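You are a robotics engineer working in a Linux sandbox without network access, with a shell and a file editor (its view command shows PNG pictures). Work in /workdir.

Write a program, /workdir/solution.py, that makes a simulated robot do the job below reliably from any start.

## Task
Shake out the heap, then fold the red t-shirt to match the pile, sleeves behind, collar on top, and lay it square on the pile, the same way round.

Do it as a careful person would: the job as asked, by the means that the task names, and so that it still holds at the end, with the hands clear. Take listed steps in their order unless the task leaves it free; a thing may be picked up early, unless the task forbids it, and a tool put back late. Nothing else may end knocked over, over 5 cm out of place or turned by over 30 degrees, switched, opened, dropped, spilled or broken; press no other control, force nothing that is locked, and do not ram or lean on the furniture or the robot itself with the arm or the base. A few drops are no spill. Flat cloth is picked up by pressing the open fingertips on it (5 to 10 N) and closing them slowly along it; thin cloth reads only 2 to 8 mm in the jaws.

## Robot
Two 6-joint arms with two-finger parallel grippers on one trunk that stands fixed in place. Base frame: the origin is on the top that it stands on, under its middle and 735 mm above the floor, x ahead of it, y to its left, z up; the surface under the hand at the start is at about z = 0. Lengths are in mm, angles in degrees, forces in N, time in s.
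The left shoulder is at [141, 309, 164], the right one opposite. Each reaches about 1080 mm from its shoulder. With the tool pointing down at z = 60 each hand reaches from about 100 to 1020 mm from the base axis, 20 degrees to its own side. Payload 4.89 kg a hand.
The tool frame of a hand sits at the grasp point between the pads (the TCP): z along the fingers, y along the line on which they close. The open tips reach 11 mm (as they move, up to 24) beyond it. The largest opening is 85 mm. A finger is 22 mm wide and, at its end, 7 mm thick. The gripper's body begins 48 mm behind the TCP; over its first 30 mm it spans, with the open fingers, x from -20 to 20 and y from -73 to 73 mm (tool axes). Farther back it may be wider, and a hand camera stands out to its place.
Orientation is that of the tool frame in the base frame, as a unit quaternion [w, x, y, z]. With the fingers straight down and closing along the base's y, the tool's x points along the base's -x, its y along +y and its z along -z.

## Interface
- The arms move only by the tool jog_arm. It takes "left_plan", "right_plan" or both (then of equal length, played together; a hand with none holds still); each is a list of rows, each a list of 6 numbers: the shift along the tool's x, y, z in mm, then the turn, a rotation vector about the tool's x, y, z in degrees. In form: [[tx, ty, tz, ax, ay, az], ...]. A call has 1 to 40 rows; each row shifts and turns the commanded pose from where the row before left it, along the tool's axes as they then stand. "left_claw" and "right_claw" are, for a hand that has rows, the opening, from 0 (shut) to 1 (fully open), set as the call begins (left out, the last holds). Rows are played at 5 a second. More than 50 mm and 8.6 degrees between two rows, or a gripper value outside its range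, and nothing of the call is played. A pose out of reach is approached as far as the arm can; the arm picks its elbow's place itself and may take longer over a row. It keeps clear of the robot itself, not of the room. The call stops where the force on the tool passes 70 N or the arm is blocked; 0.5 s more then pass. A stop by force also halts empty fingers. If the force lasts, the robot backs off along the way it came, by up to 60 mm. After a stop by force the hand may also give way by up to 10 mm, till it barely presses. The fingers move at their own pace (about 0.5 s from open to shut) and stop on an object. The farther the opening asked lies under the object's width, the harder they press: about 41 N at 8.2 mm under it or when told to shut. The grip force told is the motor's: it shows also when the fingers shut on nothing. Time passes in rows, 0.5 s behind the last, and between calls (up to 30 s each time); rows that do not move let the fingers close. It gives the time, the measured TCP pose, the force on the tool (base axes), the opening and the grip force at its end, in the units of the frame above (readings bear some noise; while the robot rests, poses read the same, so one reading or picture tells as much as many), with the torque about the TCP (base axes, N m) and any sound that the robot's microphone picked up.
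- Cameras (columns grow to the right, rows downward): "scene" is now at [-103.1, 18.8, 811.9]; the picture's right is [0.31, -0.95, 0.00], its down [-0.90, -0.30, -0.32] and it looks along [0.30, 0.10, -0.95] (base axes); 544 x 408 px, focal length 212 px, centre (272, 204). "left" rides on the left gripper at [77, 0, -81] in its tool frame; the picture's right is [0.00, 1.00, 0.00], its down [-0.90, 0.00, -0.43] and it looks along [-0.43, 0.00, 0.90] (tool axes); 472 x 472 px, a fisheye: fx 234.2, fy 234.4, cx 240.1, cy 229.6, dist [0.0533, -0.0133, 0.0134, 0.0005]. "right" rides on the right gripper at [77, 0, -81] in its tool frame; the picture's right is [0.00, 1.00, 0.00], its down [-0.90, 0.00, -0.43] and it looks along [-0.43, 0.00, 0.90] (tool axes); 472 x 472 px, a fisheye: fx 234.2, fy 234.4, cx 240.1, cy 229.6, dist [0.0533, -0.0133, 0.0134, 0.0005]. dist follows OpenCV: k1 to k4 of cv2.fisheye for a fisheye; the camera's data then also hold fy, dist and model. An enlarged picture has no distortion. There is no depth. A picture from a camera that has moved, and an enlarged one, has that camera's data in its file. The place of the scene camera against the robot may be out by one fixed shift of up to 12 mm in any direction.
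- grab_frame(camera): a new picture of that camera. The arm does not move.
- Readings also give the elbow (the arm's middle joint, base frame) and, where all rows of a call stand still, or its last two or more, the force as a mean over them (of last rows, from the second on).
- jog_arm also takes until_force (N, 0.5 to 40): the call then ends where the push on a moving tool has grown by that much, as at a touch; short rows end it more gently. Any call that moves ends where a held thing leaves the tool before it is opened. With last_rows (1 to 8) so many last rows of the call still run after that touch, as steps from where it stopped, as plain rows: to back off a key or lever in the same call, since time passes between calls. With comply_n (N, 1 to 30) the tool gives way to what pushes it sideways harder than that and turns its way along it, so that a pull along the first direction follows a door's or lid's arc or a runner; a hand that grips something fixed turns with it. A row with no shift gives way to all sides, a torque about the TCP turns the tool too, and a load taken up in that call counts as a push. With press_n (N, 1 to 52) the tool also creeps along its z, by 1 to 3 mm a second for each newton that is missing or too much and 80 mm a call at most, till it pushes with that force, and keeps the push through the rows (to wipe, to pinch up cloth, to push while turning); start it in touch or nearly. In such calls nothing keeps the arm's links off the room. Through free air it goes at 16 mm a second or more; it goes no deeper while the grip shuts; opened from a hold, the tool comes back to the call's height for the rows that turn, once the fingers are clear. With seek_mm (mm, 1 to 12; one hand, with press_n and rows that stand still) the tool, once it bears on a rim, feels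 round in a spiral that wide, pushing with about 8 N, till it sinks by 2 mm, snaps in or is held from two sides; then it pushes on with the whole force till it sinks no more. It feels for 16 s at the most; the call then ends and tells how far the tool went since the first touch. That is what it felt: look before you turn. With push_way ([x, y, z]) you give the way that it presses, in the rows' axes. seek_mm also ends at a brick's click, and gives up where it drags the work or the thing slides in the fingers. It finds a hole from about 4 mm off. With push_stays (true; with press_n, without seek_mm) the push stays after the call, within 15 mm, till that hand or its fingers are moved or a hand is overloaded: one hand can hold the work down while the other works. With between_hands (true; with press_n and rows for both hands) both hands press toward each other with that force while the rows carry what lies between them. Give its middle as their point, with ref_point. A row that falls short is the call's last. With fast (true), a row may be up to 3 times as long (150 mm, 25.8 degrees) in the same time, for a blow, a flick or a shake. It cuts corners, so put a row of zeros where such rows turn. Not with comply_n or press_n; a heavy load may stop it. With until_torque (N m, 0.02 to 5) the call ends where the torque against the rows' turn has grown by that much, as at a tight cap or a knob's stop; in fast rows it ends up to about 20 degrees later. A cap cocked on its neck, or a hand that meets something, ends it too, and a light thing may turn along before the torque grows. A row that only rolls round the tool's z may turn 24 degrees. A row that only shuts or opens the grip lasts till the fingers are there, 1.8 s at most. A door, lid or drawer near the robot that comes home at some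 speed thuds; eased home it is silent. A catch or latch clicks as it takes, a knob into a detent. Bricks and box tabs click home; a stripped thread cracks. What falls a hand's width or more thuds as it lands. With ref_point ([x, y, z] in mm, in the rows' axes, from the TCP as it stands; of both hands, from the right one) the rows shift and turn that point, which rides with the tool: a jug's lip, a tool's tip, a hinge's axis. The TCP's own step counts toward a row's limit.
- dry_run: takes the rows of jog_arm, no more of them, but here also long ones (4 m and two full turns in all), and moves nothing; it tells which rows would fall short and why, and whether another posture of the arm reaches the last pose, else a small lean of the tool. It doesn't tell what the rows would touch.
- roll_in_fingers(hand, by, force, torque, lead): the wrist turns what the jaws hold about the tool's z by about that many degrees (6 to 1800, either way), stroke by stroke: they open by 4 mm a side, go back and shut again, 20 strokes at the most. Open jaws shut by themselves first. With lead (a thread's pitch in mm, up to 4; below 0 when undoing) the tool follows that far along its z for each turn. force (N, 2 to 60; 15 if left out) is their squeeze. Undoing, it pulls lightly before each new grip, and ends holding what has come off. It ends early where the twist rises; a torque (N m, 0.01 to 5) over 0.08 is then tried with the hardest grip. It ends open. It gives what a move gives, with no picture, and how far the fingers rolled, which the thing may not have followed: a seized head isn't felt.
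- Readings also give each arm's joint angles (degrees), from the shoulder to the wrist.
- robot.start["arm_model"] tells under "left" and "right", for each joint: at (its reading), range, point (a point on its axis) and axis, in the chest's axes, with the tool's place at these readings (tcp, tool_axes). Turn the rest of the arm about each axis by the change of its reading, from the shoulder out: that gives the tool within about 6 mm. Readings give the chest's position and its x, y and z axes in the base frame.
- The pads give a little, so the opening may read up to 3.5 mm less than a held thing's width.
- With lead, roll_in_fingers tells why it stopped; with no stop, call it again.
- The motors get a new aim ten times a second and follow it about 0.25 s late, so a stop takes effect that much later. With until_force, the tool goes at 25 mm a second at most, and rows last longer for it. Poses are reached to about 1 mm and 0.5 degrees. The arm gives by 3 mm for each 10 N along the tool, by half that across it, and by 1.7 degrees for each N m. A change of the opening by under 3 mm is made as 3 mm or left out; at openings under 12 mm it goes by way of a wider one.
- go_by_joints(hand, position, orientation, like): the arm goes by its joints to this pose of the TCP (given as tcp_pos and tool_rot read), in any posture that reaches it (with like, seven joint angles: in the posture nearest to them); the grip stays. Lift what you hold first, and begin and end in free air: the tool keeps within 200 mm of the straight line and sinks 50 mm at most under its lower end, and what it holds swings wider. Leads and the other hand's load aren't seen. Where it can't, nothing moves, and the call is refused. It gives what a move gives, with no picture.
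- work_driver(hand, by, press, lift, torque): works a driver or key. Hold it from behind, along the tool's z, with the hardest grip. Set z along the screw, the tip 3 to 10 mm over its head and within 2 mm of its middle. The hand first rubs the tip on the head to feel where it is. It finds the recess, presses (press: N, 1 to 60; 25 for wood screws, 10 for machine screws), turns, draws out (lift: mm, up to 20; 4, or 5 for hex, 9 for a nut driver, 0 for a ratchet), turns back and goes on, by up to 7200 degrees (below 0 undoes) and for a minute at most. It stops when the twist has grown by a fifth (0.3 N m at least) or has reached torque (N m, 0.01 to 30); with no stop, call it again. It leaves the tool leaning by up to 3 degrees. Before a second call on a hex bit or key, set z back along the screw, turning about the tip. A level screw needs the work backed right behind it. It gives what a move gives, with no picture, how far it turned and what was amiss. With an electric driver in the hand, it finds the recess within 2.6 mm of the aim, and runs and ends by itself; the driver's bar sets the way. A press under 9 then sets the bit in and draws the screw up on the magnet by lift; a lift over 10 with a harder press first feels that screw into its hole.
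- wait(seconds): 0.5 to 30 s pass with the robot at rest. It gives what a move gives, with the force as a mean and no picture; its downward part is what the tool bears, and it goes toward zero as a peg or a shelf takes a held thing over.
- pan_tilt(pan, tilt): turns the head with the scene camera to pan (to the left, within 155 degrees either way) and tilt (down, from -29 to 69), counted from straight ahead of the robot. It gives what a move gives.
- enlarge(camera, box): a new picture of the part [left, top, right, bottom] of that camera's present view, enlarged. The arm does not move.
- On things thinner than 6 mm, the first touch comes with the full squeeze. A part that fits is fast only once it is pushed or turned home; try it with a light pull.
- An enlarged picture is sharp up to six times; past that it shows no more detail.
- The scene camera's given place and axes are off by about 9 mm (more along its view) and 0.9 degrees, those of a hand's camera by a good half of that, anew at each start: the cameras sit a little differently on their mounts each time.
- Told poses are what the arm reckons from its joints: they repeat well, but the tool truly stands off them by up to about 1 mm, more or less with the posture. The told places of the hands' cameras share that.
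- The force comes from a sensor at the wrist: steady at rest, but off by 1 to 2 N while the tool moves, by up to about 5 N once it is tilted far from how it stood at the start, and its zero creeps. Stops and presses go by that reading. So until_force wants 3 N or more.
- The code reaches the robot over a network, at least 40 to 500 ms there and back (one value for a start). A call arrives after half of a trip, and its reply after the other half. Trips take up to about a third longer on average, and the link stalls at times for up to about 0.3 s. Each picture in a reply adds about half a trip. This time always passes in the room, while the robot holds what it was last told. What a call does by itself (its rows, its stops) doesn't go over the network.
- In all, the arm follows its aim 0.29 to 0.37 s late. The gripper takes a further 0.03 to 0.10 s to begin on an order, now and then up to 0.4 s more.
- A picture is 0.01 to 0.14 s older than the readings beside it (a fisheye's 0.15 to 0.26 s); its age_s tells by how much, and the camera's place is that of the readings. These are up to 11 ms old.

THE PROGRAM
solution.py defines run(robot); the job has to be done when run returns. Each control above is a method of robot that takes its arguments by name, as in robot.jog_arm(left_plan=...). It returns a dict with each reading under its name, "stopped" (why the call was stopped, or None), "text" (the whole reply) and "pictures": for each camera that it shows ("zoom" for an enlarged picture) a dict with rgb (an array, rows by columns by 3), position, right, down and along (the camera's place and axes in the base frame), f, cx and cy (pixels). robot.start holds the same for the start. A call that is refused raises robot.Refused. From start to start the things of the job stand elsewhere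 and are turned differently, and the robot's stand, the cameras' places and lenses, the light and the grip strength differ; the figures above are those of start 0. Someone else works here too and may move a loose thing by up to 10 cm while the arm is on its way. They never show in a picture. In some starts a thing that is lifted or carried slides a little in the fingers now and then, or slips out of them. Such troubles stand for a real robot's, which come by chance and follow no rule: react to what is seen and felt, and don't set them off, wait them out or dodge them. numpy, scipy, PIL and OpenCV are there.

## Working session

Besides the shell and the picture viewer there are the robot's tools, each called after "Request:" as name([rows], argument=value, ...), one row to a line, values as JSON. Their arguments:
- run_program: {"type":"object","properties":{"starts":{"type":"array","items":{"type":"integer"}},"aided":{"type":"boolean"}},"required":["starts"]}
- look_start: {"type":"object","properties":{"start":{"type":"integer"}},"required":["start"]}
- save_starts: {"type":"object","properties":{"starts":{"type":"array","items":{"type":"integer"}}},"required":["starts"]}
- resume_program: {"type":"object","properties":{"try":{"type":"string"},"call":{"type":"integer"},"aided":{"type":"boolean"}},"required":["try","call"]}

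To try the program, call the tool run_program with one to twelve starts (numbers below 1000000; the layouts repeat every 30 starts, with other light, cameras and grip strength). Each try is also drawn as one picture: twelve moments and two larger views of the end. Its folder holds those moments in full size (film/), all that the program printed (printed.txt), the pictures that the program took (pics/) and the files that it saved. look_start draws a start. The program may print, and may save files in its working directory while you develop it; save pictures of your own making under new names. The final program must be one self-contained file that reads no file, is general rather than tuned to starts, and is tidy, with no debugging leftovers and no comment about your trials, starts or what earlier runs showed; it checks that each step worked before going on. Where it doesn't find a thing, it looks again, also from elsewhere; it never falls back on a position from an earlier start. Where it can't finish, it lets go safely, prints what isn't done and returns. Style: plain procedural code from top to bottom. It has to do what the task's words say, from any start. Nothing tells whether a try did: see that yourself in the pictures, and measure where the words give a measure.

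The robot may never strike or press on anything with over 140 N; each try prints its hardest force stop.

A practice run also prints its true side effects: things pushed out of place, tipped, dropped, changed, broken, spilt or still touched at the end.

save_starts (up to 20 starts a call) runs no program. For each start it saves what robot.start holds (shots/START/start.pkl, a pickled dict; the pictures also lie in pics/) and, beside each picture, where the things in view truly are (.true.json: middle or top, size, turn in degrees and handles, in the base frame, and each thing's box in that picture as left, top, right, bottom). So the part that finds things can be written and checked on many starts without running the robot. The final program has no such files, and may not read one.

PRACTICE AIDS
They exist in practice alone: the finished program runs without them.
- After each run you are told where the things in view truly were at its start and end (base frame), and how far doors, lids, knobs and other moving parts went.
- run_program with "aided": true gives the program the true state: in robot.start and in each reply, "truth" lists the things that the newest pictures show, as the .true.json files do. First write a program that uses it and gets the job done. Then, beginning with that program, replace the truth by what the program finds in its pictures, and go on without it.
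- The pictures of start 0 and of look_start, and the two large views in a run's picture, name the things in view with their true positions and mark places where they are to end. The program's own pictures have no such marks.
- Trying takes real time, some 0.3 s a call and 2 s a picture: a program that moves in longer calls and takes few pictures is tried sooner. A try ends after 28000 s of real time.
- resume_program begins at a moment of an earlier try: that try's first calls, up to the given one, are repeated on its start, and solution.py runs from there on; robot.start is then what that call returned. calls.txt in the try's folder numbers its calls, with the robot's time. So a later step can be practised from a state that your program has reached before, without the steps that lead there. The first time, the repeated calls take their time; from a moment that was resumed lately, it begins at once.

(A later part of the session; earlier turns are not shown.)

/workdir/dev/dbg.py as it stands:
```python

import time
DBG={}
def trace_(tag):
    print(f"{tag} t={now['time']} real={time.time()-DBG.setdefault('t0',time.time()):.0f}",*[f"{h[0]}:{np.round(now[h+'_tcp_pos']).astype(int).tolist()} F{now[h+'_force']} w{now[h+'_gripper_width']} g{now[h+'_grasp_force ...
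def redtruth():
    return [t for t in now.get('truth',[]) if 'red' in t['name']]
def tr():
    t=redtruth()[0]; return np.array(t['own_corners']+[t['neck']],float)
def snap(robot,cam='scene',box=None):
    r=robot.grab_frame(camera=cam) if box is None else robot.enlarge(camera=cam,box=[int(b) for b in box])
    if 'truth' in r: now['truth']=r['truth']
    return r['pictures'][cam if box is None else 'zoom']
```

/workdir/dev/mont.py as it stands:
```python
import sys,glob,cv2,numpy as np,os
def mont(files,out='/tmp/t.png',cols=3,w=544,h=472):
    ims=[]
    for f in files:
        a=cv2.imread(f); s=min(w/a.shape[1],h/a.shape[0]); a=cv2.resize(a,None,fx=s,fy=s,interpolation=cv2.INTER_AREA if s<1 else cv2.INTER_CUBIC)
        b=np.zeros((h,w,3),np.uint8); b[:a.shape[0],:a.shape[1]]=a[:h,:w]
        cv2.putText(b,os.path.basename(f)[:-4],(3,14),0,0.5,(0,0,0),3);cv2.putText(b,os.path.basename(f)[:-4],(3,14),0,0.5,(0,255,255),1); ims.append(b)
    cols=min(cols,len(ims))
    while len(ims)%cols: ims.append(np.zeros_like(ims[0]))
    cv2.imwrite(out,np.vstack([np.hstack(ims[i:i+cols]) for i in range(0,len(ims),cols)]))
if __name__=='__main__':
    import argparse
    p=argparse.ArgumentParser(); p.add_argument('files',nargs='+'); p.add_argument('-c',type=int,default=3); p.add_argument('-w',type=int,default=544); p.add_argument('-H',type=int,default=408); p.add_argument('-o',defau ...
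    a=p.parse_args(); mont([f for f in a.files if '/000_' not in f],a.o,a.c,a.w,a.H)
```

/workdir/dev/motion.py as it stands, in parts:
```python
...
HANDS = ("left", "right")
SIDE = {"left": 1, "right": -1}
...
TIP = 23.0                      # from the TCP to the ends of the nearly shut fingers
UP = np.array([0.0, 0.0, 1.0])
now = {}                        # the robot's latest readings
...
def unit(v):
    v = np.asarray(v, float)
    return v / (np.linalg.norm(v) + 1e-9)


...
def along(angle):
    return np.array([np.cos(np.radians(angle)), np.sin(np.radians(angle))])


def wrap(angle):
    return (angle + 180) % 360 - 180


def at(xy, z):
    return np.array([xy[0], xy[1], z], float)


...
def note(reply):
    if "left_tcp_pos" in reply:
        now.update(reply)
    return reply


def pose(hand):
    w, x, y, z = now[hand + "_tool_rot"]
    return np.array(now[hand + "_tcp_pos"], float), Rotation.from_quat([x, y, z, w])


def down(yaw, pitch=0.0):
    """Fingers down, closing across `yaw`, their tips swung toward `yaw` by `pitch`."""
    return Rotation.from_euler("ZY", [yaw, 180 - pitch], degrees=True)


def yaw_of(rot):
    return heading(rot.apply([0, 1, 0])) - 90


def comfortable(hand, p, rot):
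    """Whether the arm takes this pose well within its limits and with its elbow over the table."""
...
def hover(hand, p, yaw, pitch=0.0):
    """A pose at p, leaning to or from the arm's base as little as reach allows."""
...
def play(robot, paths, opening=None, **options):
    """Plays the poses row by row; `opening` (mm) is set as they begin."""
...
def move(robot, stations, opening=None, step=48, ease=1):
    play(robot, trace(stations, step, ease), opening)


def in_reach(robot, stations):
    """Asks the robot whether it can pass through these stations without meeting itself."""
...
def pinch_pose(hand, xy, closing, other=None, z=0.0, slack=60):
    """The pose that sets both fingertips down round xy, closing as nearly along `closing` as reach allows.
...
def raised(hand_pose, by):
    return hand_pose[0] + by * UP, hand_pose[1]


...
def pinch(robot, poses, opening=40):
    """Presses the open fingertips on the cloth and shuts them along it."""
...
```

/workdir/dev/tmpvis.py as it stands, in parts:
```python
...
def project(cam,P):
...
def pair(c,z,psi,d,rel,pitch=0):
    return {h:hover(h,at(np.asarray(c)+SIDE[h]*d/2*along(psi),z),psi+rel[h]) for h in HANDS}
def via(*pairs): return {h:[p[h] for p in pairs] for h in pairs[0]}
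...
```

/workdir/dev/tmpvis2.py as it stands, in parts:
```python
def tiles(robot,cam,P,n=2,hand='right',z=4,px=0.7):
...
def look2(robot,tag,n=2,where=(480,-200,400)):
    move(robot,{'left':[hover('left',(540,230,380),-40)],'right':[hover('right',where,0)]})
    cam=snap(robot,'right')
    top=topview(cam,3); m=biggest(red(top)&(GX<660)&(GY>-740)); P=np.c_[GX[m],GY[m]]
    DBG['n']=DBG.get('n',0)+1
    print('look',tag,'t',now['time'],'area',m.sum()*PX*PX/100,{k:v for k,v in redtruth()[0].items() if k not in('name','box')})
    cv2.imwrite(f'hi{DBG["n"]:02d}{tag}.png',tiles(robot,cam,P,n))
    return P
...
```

View /workdir/runs/013_start3/hi01hem.png

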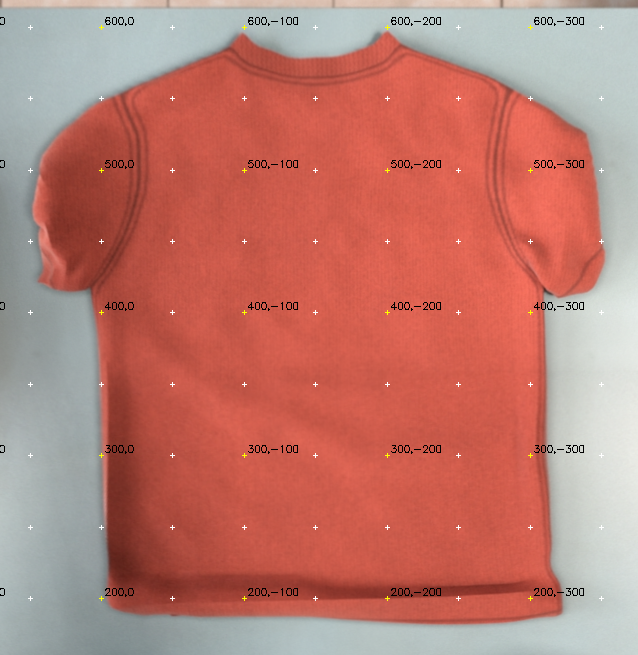

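```bash
cd /workdir; ls runs/013_start3/pics; tail -22 runs/013_start3/calls.txt; python3 dev/mont.py runs/013_start3/pics/*scene.png -c 2 -w 700 -H 520
```

```text
128_zoom.json
128_zoom.png
137_scene.json
137_scene.png
139_scene.json
139_scene.png
143_right.json
143_right.png
144_zoom.json
144_zoom.png
145_zoom.json
145_zoom.png
146_zoom.json
146_zoom.png
147_zoom.json
147_zoom.png
95 187.0 s jog_arm
96 189.9 s jog_arm
97 189.9 s grab_frame
98 190.1 s enlarge
99 193.2 s jog_arm
100 195.1 s jog_arm
101 196.2 s jog_arm
102 198.4 s jog_arm
103 202.1 s jog_arm
104 202.9 s jog_arm
105 204.8 s jog_arm
106 204.9 s grab_frame
107 207.2 s jog_arm
108 207.3 s grab_frame
109 211.6 s jog_arm
110 213.2 s jog_arm
111 216.3 s jog_arm
112 216.4 s grab_frame
113 216.6 s enlarge
114 216.7 s enlarge
115 216.9 s enlarge
116 217.0 s enlarge
```

View /tmp/t.png

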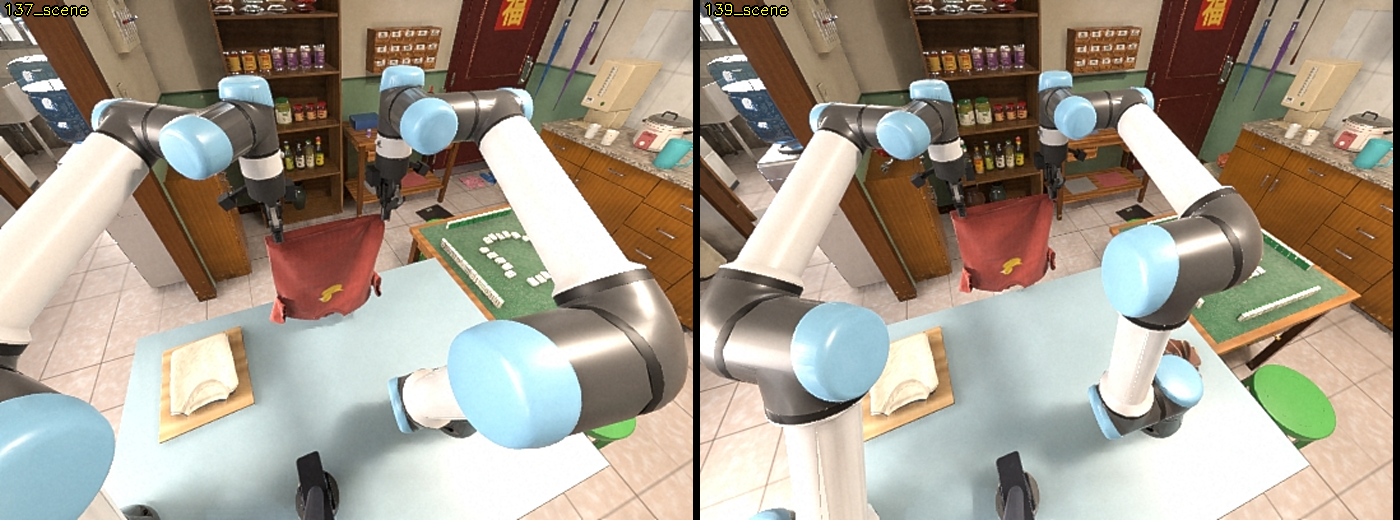

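```bash
cd /workdir; cat >> dev/tmpvis2.py <<'EOF'
def peek(robot,p,r=160):
    cam=DBG.get('scam') or DBG.setdefault('scam',snap(robot))
    u=project(cam,p); h=r*cam['f']/np.linalg.norm(np.array(p)-cam['position'])
    snap(robot,'scene',[max(0,u[0]-h*4/3),max(0,u[1]-h),min(544,u[0]+h*4/3),min(408,u[1]+h)])
def tip(hp): return hp[0]+TIP*hp[1].apply(UP)
def attip(t,rot): return np.asarray(t,float)-TIP*rot.apply(UP),rot
def take(robot,pts,closing,z=0,opening=40,slack=30):
    ps={h:pinch_pose(h,np.array(p,float),closing,next((np.array(q,float) for k,q in pts.items() if k!=h),None),z,slack) for h,p in pts.items()}
    print({h:(np.round(p[0]),np.round(p[1].as_euler('ZYX',degrees=True))) for h,p in ps.items()})
    st={h:[hover(h,p[0]+200*UP,yaw_of(p[1]))] for h,p in ps.items()}
    print('reach',in_reach(robot,{h:st[h]+[raised(ps[h],90),ps[h]] for h in ps}))
    move(robot,st)
    pinch(robot,ps,opening)
    return ps
def foldover(robot,ps,ends,roll,high=0.8,zend=14,n=7):
    st={}
    for h,p in ps.items():
        a=tip(p); b=at(ends[h],zend); r=np.linalg.norm((b-a)[:2])/2; ax=np.cross(UP,unit(at((b-a)[:2],0)))
        st[h]=[]
        for t in np.arange(1,n+1)/n:
            s=(1-np.cos(np.pi*t))/2
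            q=a+(b-a)*s+UP*max(high*r,25)*np.sin(np.pi*t)
            st[h].append(attip(q,Rotation.from_rotvec(ax*np.radians(roll[h])*t)*p[1]))
    print('reach',in_reach(robot,st),[all(comfortable(h,*q) for q in s) for h,s in st.items()])
    move(robot,st,opening=0)
    return st
EOF
cat > dev/e7.py <<'EOF'

def run(robot):
    note(robot.start)
    ps=take(robot,{'left':(490,27),'right':(207,-15)},(0,1),z=-1,opening=30)
    peek(robot,(350,-40,20),200)
    foldover(robot,ps,{'left':(490,-125),'right':(207,-92)},{'left':0,'right':0}); trace_('over')
    peek(robot,(350,-90,20),200)
    play(robot,{h:[(pose(h)[0]+np.array([0,-dy,dz]),pose(h)[1]) for dy,dz in ((0,0),(8,4),(20,15),(25,50),(25,95))] for h in HANDS},30)
    look2(robot,'l',1)
    ps=take(robot,{'left':(490,-330),'right':(205,-304)},(0,1),z=-1,opening=30)
    foldover(robot,ps,{'left':(490,-175),'right':(205,-205)},{'left':35,'right':40},zend=18); trace_('over')
    peek(robot,(350,-200,20),200)
    play(robot,{h:[(pose(h)[0]+np.array([0,dy,dz]),pose(h)[1]) for dy,dz in ((0,0),(8,4),(20,15),(35,50),(35,95))] for h in HANDS},30)
    look2(robot,'r',1)
EOF
cat dev/motion.py dev/dbg.py dev/tmpvis.py dev/tmpvis2.py dev/e7.py > solution.py
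```

```text
(no output)
```

Request:
resume_program(try="runs/013_start3", call=116, aided=true)

```text
start 3: the program ran to its end; ended at 252 s after 26 calls; force stops 0; side effects: none; picture: runs/014_start3/film.png
truly, at the start (base frame, mm): red t-shirt middle [123.0, 129.0, 32.0], its own corners (two of the hem, then the upper outer ends) [[44.0, 125.0, 1.0], [116.0, 134.0, 1.0], [172.0, 31.0, 1.0], [68.0, 206.0, 1.0]], the middle of its top edge [207.0, 107.0, 5.0], 21% lying open; folded cream t-shirt middle [396.0, 247.0, 41.0], turned 95.0 degrees; folded blue t-shirt middle [394.0, 253.0, 20.0], turned 92.0 degrees; linen board middle [397.0, 252.0, 5.0], turned 94.0 degrees
truly, at the end (base frame, mm): red t-shirt middle [387.0, -151.0, 8.0], its own corners (two of the hem, then the upper outer ends) [[180.0, -199.0, 33.0], [179.0, -77.0, 25.0], [476.0, -98.0, 12.0], [483.0, -191.0, 15.0]], the middle of its top edge [580.0, -144.0, 4.0], 54% lying open; folded cream t-shirt middle [396.0, 247.0, 41.0], turned 95.0 degrees; folded blue t-shirt middle [394.0, 253.0, 20.0], turned 92.0 degrees; linen board middle [397.0, 252.0, 5.0], turned 94.0 degrees
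{'left': (array([490.,  27.,  22.]), array([180.,   0., 180.])), 'right': (array([207., -15.,  22.]), array([180.,   0., 180.]))}
reach True
touch t=222.2 real=-0 l:[491, 26, 26] F[-1.1, 0.0, 9.6] w31.2 g1.2 r:[208, -14, 27] F[1.0, -1.2, 12.4] w30.8 g1.2
shut t=223.5 real=10 l:[491, 26, 27] F[-0.4, -0.9, 10.2] w3.6 g21.4 r:[208, -14, 27] F[0.4, -2.3, 10.2] w2.5 g22.4
reach True [True, True]
over t=225.9 real=30 l:[489, -124, 32] F[-0.4, 1.2, 2.4] w3.6 g21.7 r:[206, -93, 32] F[-0.4, -0.2, 1.6] w2.5 g22.0
look l t 230.6 area 1054.08 {'centre': [389.0, -172.0, 6.0], 'corners': [[177.0, -315.0, 2.0], [526.0, -336.0, 8.0], [577.0, -58.0, 10.0], [178.0, -52.0, 7.0]], 'top_z': 39.0, 'own_corners': [[177.0, -315.0, 2.0], [183.0, -67.0, 24.0], [478.0, -100.0, 11.0], [480.0, -318.0, 1.0]], 'lies_open': 0.73, 'neck': [581.0, -143.0, 3.0]}
{'left': (array([ 490., -330.,   22.]), array([180.,   0., 180.])), 'right': (array([ 213., -304.,   24.]), array([180., -20., 180.]))}
reach True
touch t=238.6 real=83 l:[490, -330, 26] F[-0.6, 0.1, 8.4] w30.8 g0.3 r:[214, -304, 27] F[-1.9, 1.0, 4.8] w30.8 g1.7
shut t=244.3 real=152 l:[491, -330, 27] F[0.4, 2.0, 9.2] w5.1 g3.4 r:[214, -303, 27] F[-0.6, 2.5, 11.8] w2.5 g21.6
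reach True [True, True]
over t=246.4 real=177 l:[488, -161, 32] F[1.7, 0.1, 0.4] w4.4 g2.1 r:[211, -192, 31] F[-5.0, 0.2, -1.6] w2.5 g21.7
look r t 251.5 area 765.0 {'centre': [387.0, -151.0, 8.0], 'corners': [[164.0, -71.0, 10.0], [169.0, -245.0, 7.0], [574.0, -236.0, 13.0], [574.0, -60.0, 10.0]], 'top_z': 39.0, 'own_corners': [[180.0, -199.0, 33.0], [179.0, -77.0, 25.0], [476.0, -98.0, 12.0], [483.0, -191.0, 15.0]], 'lies_open': 0.54, 'neck': [580.0, -144.0, 4.0]}
```

```bash
cd /workdir; python3 dev/mont.py runs/014_start3/hi*.png runs/014_start3/pics/*zoom.png -c 3 -w 600 -H 520; ls runs/014_start3/pics
```

```text
150_zoom.json
150_zoom.png
156_scene.json
156_scene.png
157_zoom.json
157_zoom.png
160_zoom.json
160_zoom.png
163_right.json
163_right.png
164_zoom.json
164_zoom.png
173_zoom.json
173_zoom.png
177_right.json
177_right.png
178_zoom.json
178_zoom.png
```

View /tmp/t.png

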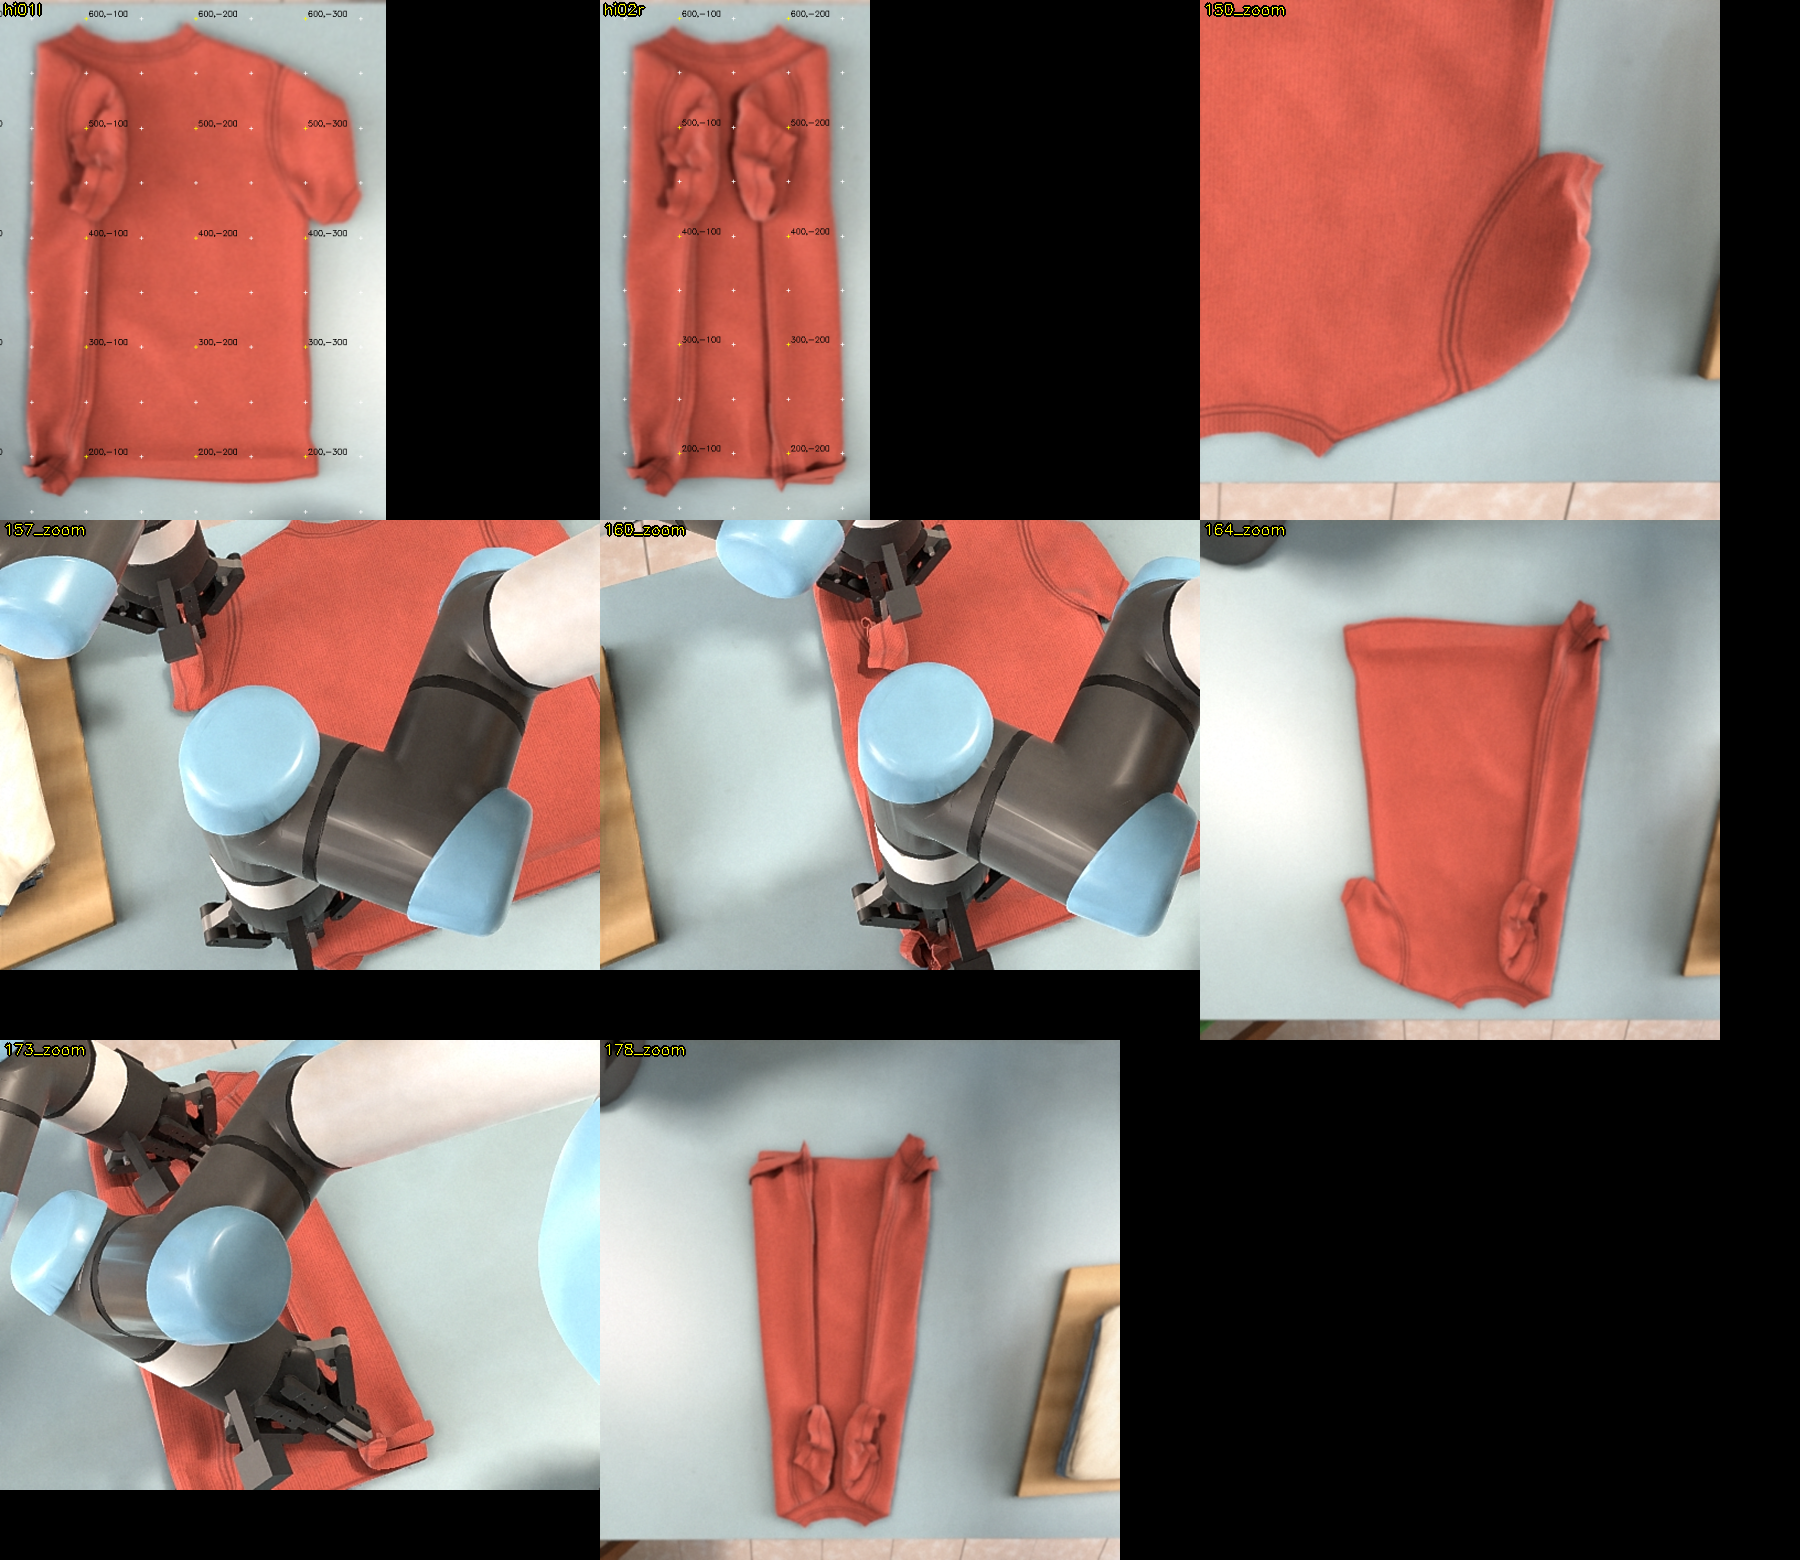

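```bash
cd /workdir; cat >> dev/tmpvis2.py <<'EOF'
def pilelook(robot,tag,c):
    move(robot,{'left':[hover('left',(560,520,380),0)],'right':[hover('right',(c[0]+77,c[1],340),0)]})
    cam=snap(robot,'right')
    P=np.array([[c[0]+a,c[1]+b] for a in (-150,150) for b in (-130,130)])
    DBG['n']=DBG.get('n',0)+1
    print('pile',tag,'t',now['time'],{k:v for k,v in redtruth()[0].items() if k not in('name','box')})
    cv2.imwrite(f'hi{DBG["n"]:02d}{tag}.png',tiles(robot,cam,P,1,z=62))
    move(robot,{'right':[hover('right',(c[0]-20,c[1]-250,170),90,25)]}); snap(robot,'right')
EOF
cat > dev/e8.py <<'EOF'

def run(robot):
    note(robot.start)
    ps=take(robot,{'left':(198,-80),'right':(198,-215)},(1,0),z=0,opening=40)
    foldover(robot,ps,{'left':(525,-82),'right':(525,-217)},{'left':40,'right':40},high=0.85,zend=32,n=9); trace_('over')
    peek(robot,(450,-150,20),200)
    play(robot,{h:[(pose(h)[0]+np.array([dy,0,dz]),pose(h)[1]) for dy,dz in ((0,0),(8,4),(20,15),(35,50),(35,95))] for h in HANDS},30)
    P=look2(robot,'half',1)
    x0=np.percentile(P[:,0],0.5); Q=P[P[:,0]<x0+40]; yl,yr=Q[:,1].max(),Q[:,1].min(); print(x0,yl,yr)
    ps=take(robot,{'left':(x0+15,yl-22),'right':(x0+15,yr+22)},(1,0),z=2,opening=46)
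    d=yl-yr-44; rel={h:wrap(yaw_of(ps[h][1])-90) for h in HANDS}; yc=(yl+yr)/2
    move(robot,via(pair((x0+100,yc),140,90,d,rel),pair((x0+150,yc),330,90,d,rel)),opening=0,ease=3); trace_('up'); peek(robot,(x0+150,yc,200),250); print(redtruth())
    c=np.array([396,247.]); a=along(5); psi=95
    move(robot,via(pair(c-a*115,325,psi,d,rel)),ease=5); snap(robot); print(redtruth())
    R=Rotation.from_rotvec(at(along(psi),0)*np.radians(30))
    end=pair(c+a*105,0,psi,d,rel)
    end={h:attip(at(c+a*105+SIDE[h]*d/2*along(psi),70),R*down(psi+rel[h])) for h in HANDS}
    mid={h:attip(at(c+a*60+SIDE[h]*d/2*along(psi),125),R*down(psi+rel[h])) for h in HANDS}
    print(in_reach(robot,via(mid,end)))
    move(robot,via(pair(c-a*110,300,psi,d,rel),mid,end),ease=3,step=30); trace_('laid'); peek(robot,at(c,60),200)
    play(robot,{h:[(pose(h)[0]+at(a*dy,dz),pose(h)[1]) for dy,dz in ((0,0),(8,6),(20,20),(35,50),(35,95))] for h in HANDS},36)
    pilelook(robot,'pile',c)
EOF
cat dev/motion.py dev/dbg.py dev/tmpvis.py dev/tmpvis2.py dev/e8.py > solution.py; tail -1 runs/014_start3/calls.txt
```

```text
142 251.8 s enlarge
```

Request:
resume_program(try="runs/014_start3", call=142, aided=true)

```text
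start 3: the program ran to its end; ended at 302 s after 31 calls; force stops 0; side effects: none; picture: runs/015_start3/film.png
truly, at the start (base frame, mm): red t-shirt middle [123.0, 129.0, 32.0], its own corners (two of the hem, then the upper outer ends) [[44.0, 125.0, 1.0], [116.0, 134.0, 1.0], [172.0, 31.0, 1.0], [68.0, 206.0, 1.0]], the middle of its top edge [207.0, 107.0, 5.0], 21% lying open; folded cream t-shirt middle [396.0, 247.0, 41.0], turned 95.0 degrees; folded blue t-shirt middle [394.0, 253.0, 20.0], turned 92.0 degrees; linen board middle [397.0, 252.0, 5.0], turned 94.0 degrees
truly, at the end (base frame, mm): red t-shirt middle [430.0, 252.0, 65.0], its own corners (two of the hem, then the upper outer ends) [[340.0, 160.0, 61.0], [331.0, 336.0, 51.0], [412.0, 311.0, 64.0], [420.0, 209.0, 65.0]], the middle of its top edge [325.0, 256.0, 53.0], 29% lying open; folded cream t-shirt middle [396.0, 247.0, 41.0], turned 95.0 degrees; folded blue t-shirt middle [394.0, 253.0, 20.0], turned 92.0 degrees; linen board middle [397.0, 252.0, 5.0], turned 94.0 degrees
{'left': (array([198., -80.,  23.]), array([ 90.,   0., 180.])), 'right': (array([ 198., -211.,   25.]), array([ -90.,  -10., -180.]))}
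reach True
touch t=260.1 real=-0 l:[199, -81, 26] F[0.6, 0.3, 10.3] w40.5 g2.1 r:[199, -211, 27] F[-1.3, -0.6, 6.6] w40.5 g0.4
shut t=265.7 real=62 l:[199, -81, 28] F[-0.1, 0.2, 13.5] w7.6 g7.6 r:[200, -210, 29] F[-0.2, -1.4, 12.4] w8.7 g10.0
reach True [True, True]
over t=269.9 real=100 l:[539, -81, 45] F[-0.7, -1.0, -2.3] w5.5 g3.2 r:[537, -213, 43] F[-3.4, 2.3, -0.3] w6.8 g6.2
look half t 275.2 area 379.92 {'centre': [465.0, -150.0, 15.0], 'corners': [[375.0, -57.0, 15.0], [380.0, -245.0, 16.0], [554.0, -246.0, 26.0], [559.0, -54.0, 9.0]], 'top_z': 55.0, 'own_corners': [[569.0, -206.0, 11.0], [532.0, -72.0, 36.0], [461.0, -95.0, 12.0], [469.0, -187.0, 14.0]], 'lies_open': 0.27, 'neck': [567.0, -139.0, 3.0]}
372.0 -48.0 -242.0
{'left': (array([387., -70.,  25.]), array([ 90.,   0., 180.])), 'right': (array([ 387., -220.,   25.]), array([ -90.,    0., -180.]))}
reach True
touch t=281.5 real=144 l:[388, -70, 28] F[0.0, 0.5, 6.2] w46.4 g0.8 r:[388, -220, 28] F[0.6, -1.3, 8.0] w47.1 g1.7
shut t=283.6 real=171 l:[388, -70, 30] F[0.7, 1.7, 10.2] w8.4 g13.8 r:[389, -220, 31] F[2.4, -1.2, 16.1] w8.7 g21.7
up t=286.3 real=200 l:[523, -71, 324] F[-0.3, 0.1, -0.8] w8.0 g12.3 r:[523, -220, 323] F[-0.7, -0.1, -0.9] w8.0 g20.5
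[{'name': 'red t-shirt', 'centre': [532.0, -148.0, 226.0], 'corners': [[514.0, -56.0, 292.0], [522.0, -244.0, 304.0], [580.0, -246.0, 152.0], [569.0, -49.0, 150.0]], 'top_z': 326.0, 'own_corners': [[541.0, -224.0, 122.0], [559.0, -67.0, 126.0], [532.0, -95.0, 222.0], [535.0, -186.0, 213.0]], 'lies_open': 0.1, 'neck': [523.0, -137.0, 115.0]}]
[{'name': 'red t-shirt', 'centre': [278.0, 243.0, 228.0], 'corners': [[246.0, 348.0, 151.0], [289.0, 138.0, 305.0], [333.0, 146.0, 157.0], [301.0, 355.0, 140.0]], 'top_z': 329.0, 'own_corners': [[288.0, 164.0, 123.0], [285.0, 351.0, 127.0], [266.0, 311.0, 223.0], [288.0, 199.0, 215.0]], 'lies_open': 0.1, 'neck': [261.0, 257.0, 122.0]}]
True
laid t=293.5 real=276 l:[505, 333, 89] F[-1.3, -0.3, -2.2] w7.6 g11.7 r:[519, 182, 90] F[-2.3, 1.9, 0.7] w7.6 g19.4
pile pile t 298.9 {'centre': [430.0, 252.0, 65.0], 'corners': [[325.0, 349.0, 70.0], [345.0, 152.0, 66.0], [529.0, 170.0, 76.0], [512.0, 351.0, 73.0]], 'top_z': 89.0, 'own_corners': [[340.0, 160.0, 61.0], [331.0, 336.0, 51.0], [412.0, 311.0, 64.0], [420.0, 209.0, 65.0]], 'lies_open': 0.29, 'neck': [325.0, 256.0, 53.0]}
```

```bash
cd /workdir; python3 dev/mont.py runs/015_start3/hi*.png $(ls runs/015_start3/pics/*.png | tail -n +2) -c 4 -w 480 -H 440; ls runs/015_start3/pics
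```

```text
180_zoom.json
180_zoom.png
189_scene.json
189_scene.png
190_zoom.json
190_zoom.png
193_right.json
193_right.png
194_zoom.json
194_zoom.png
202_zoom.json
202_zoom.png
204_scene.json
204_scene.png
207_zoom.json
207_zoom.png
210_right.json
210_right.png
211_zoom.json
211_zoom.png
213_right.json
213_right.png
```

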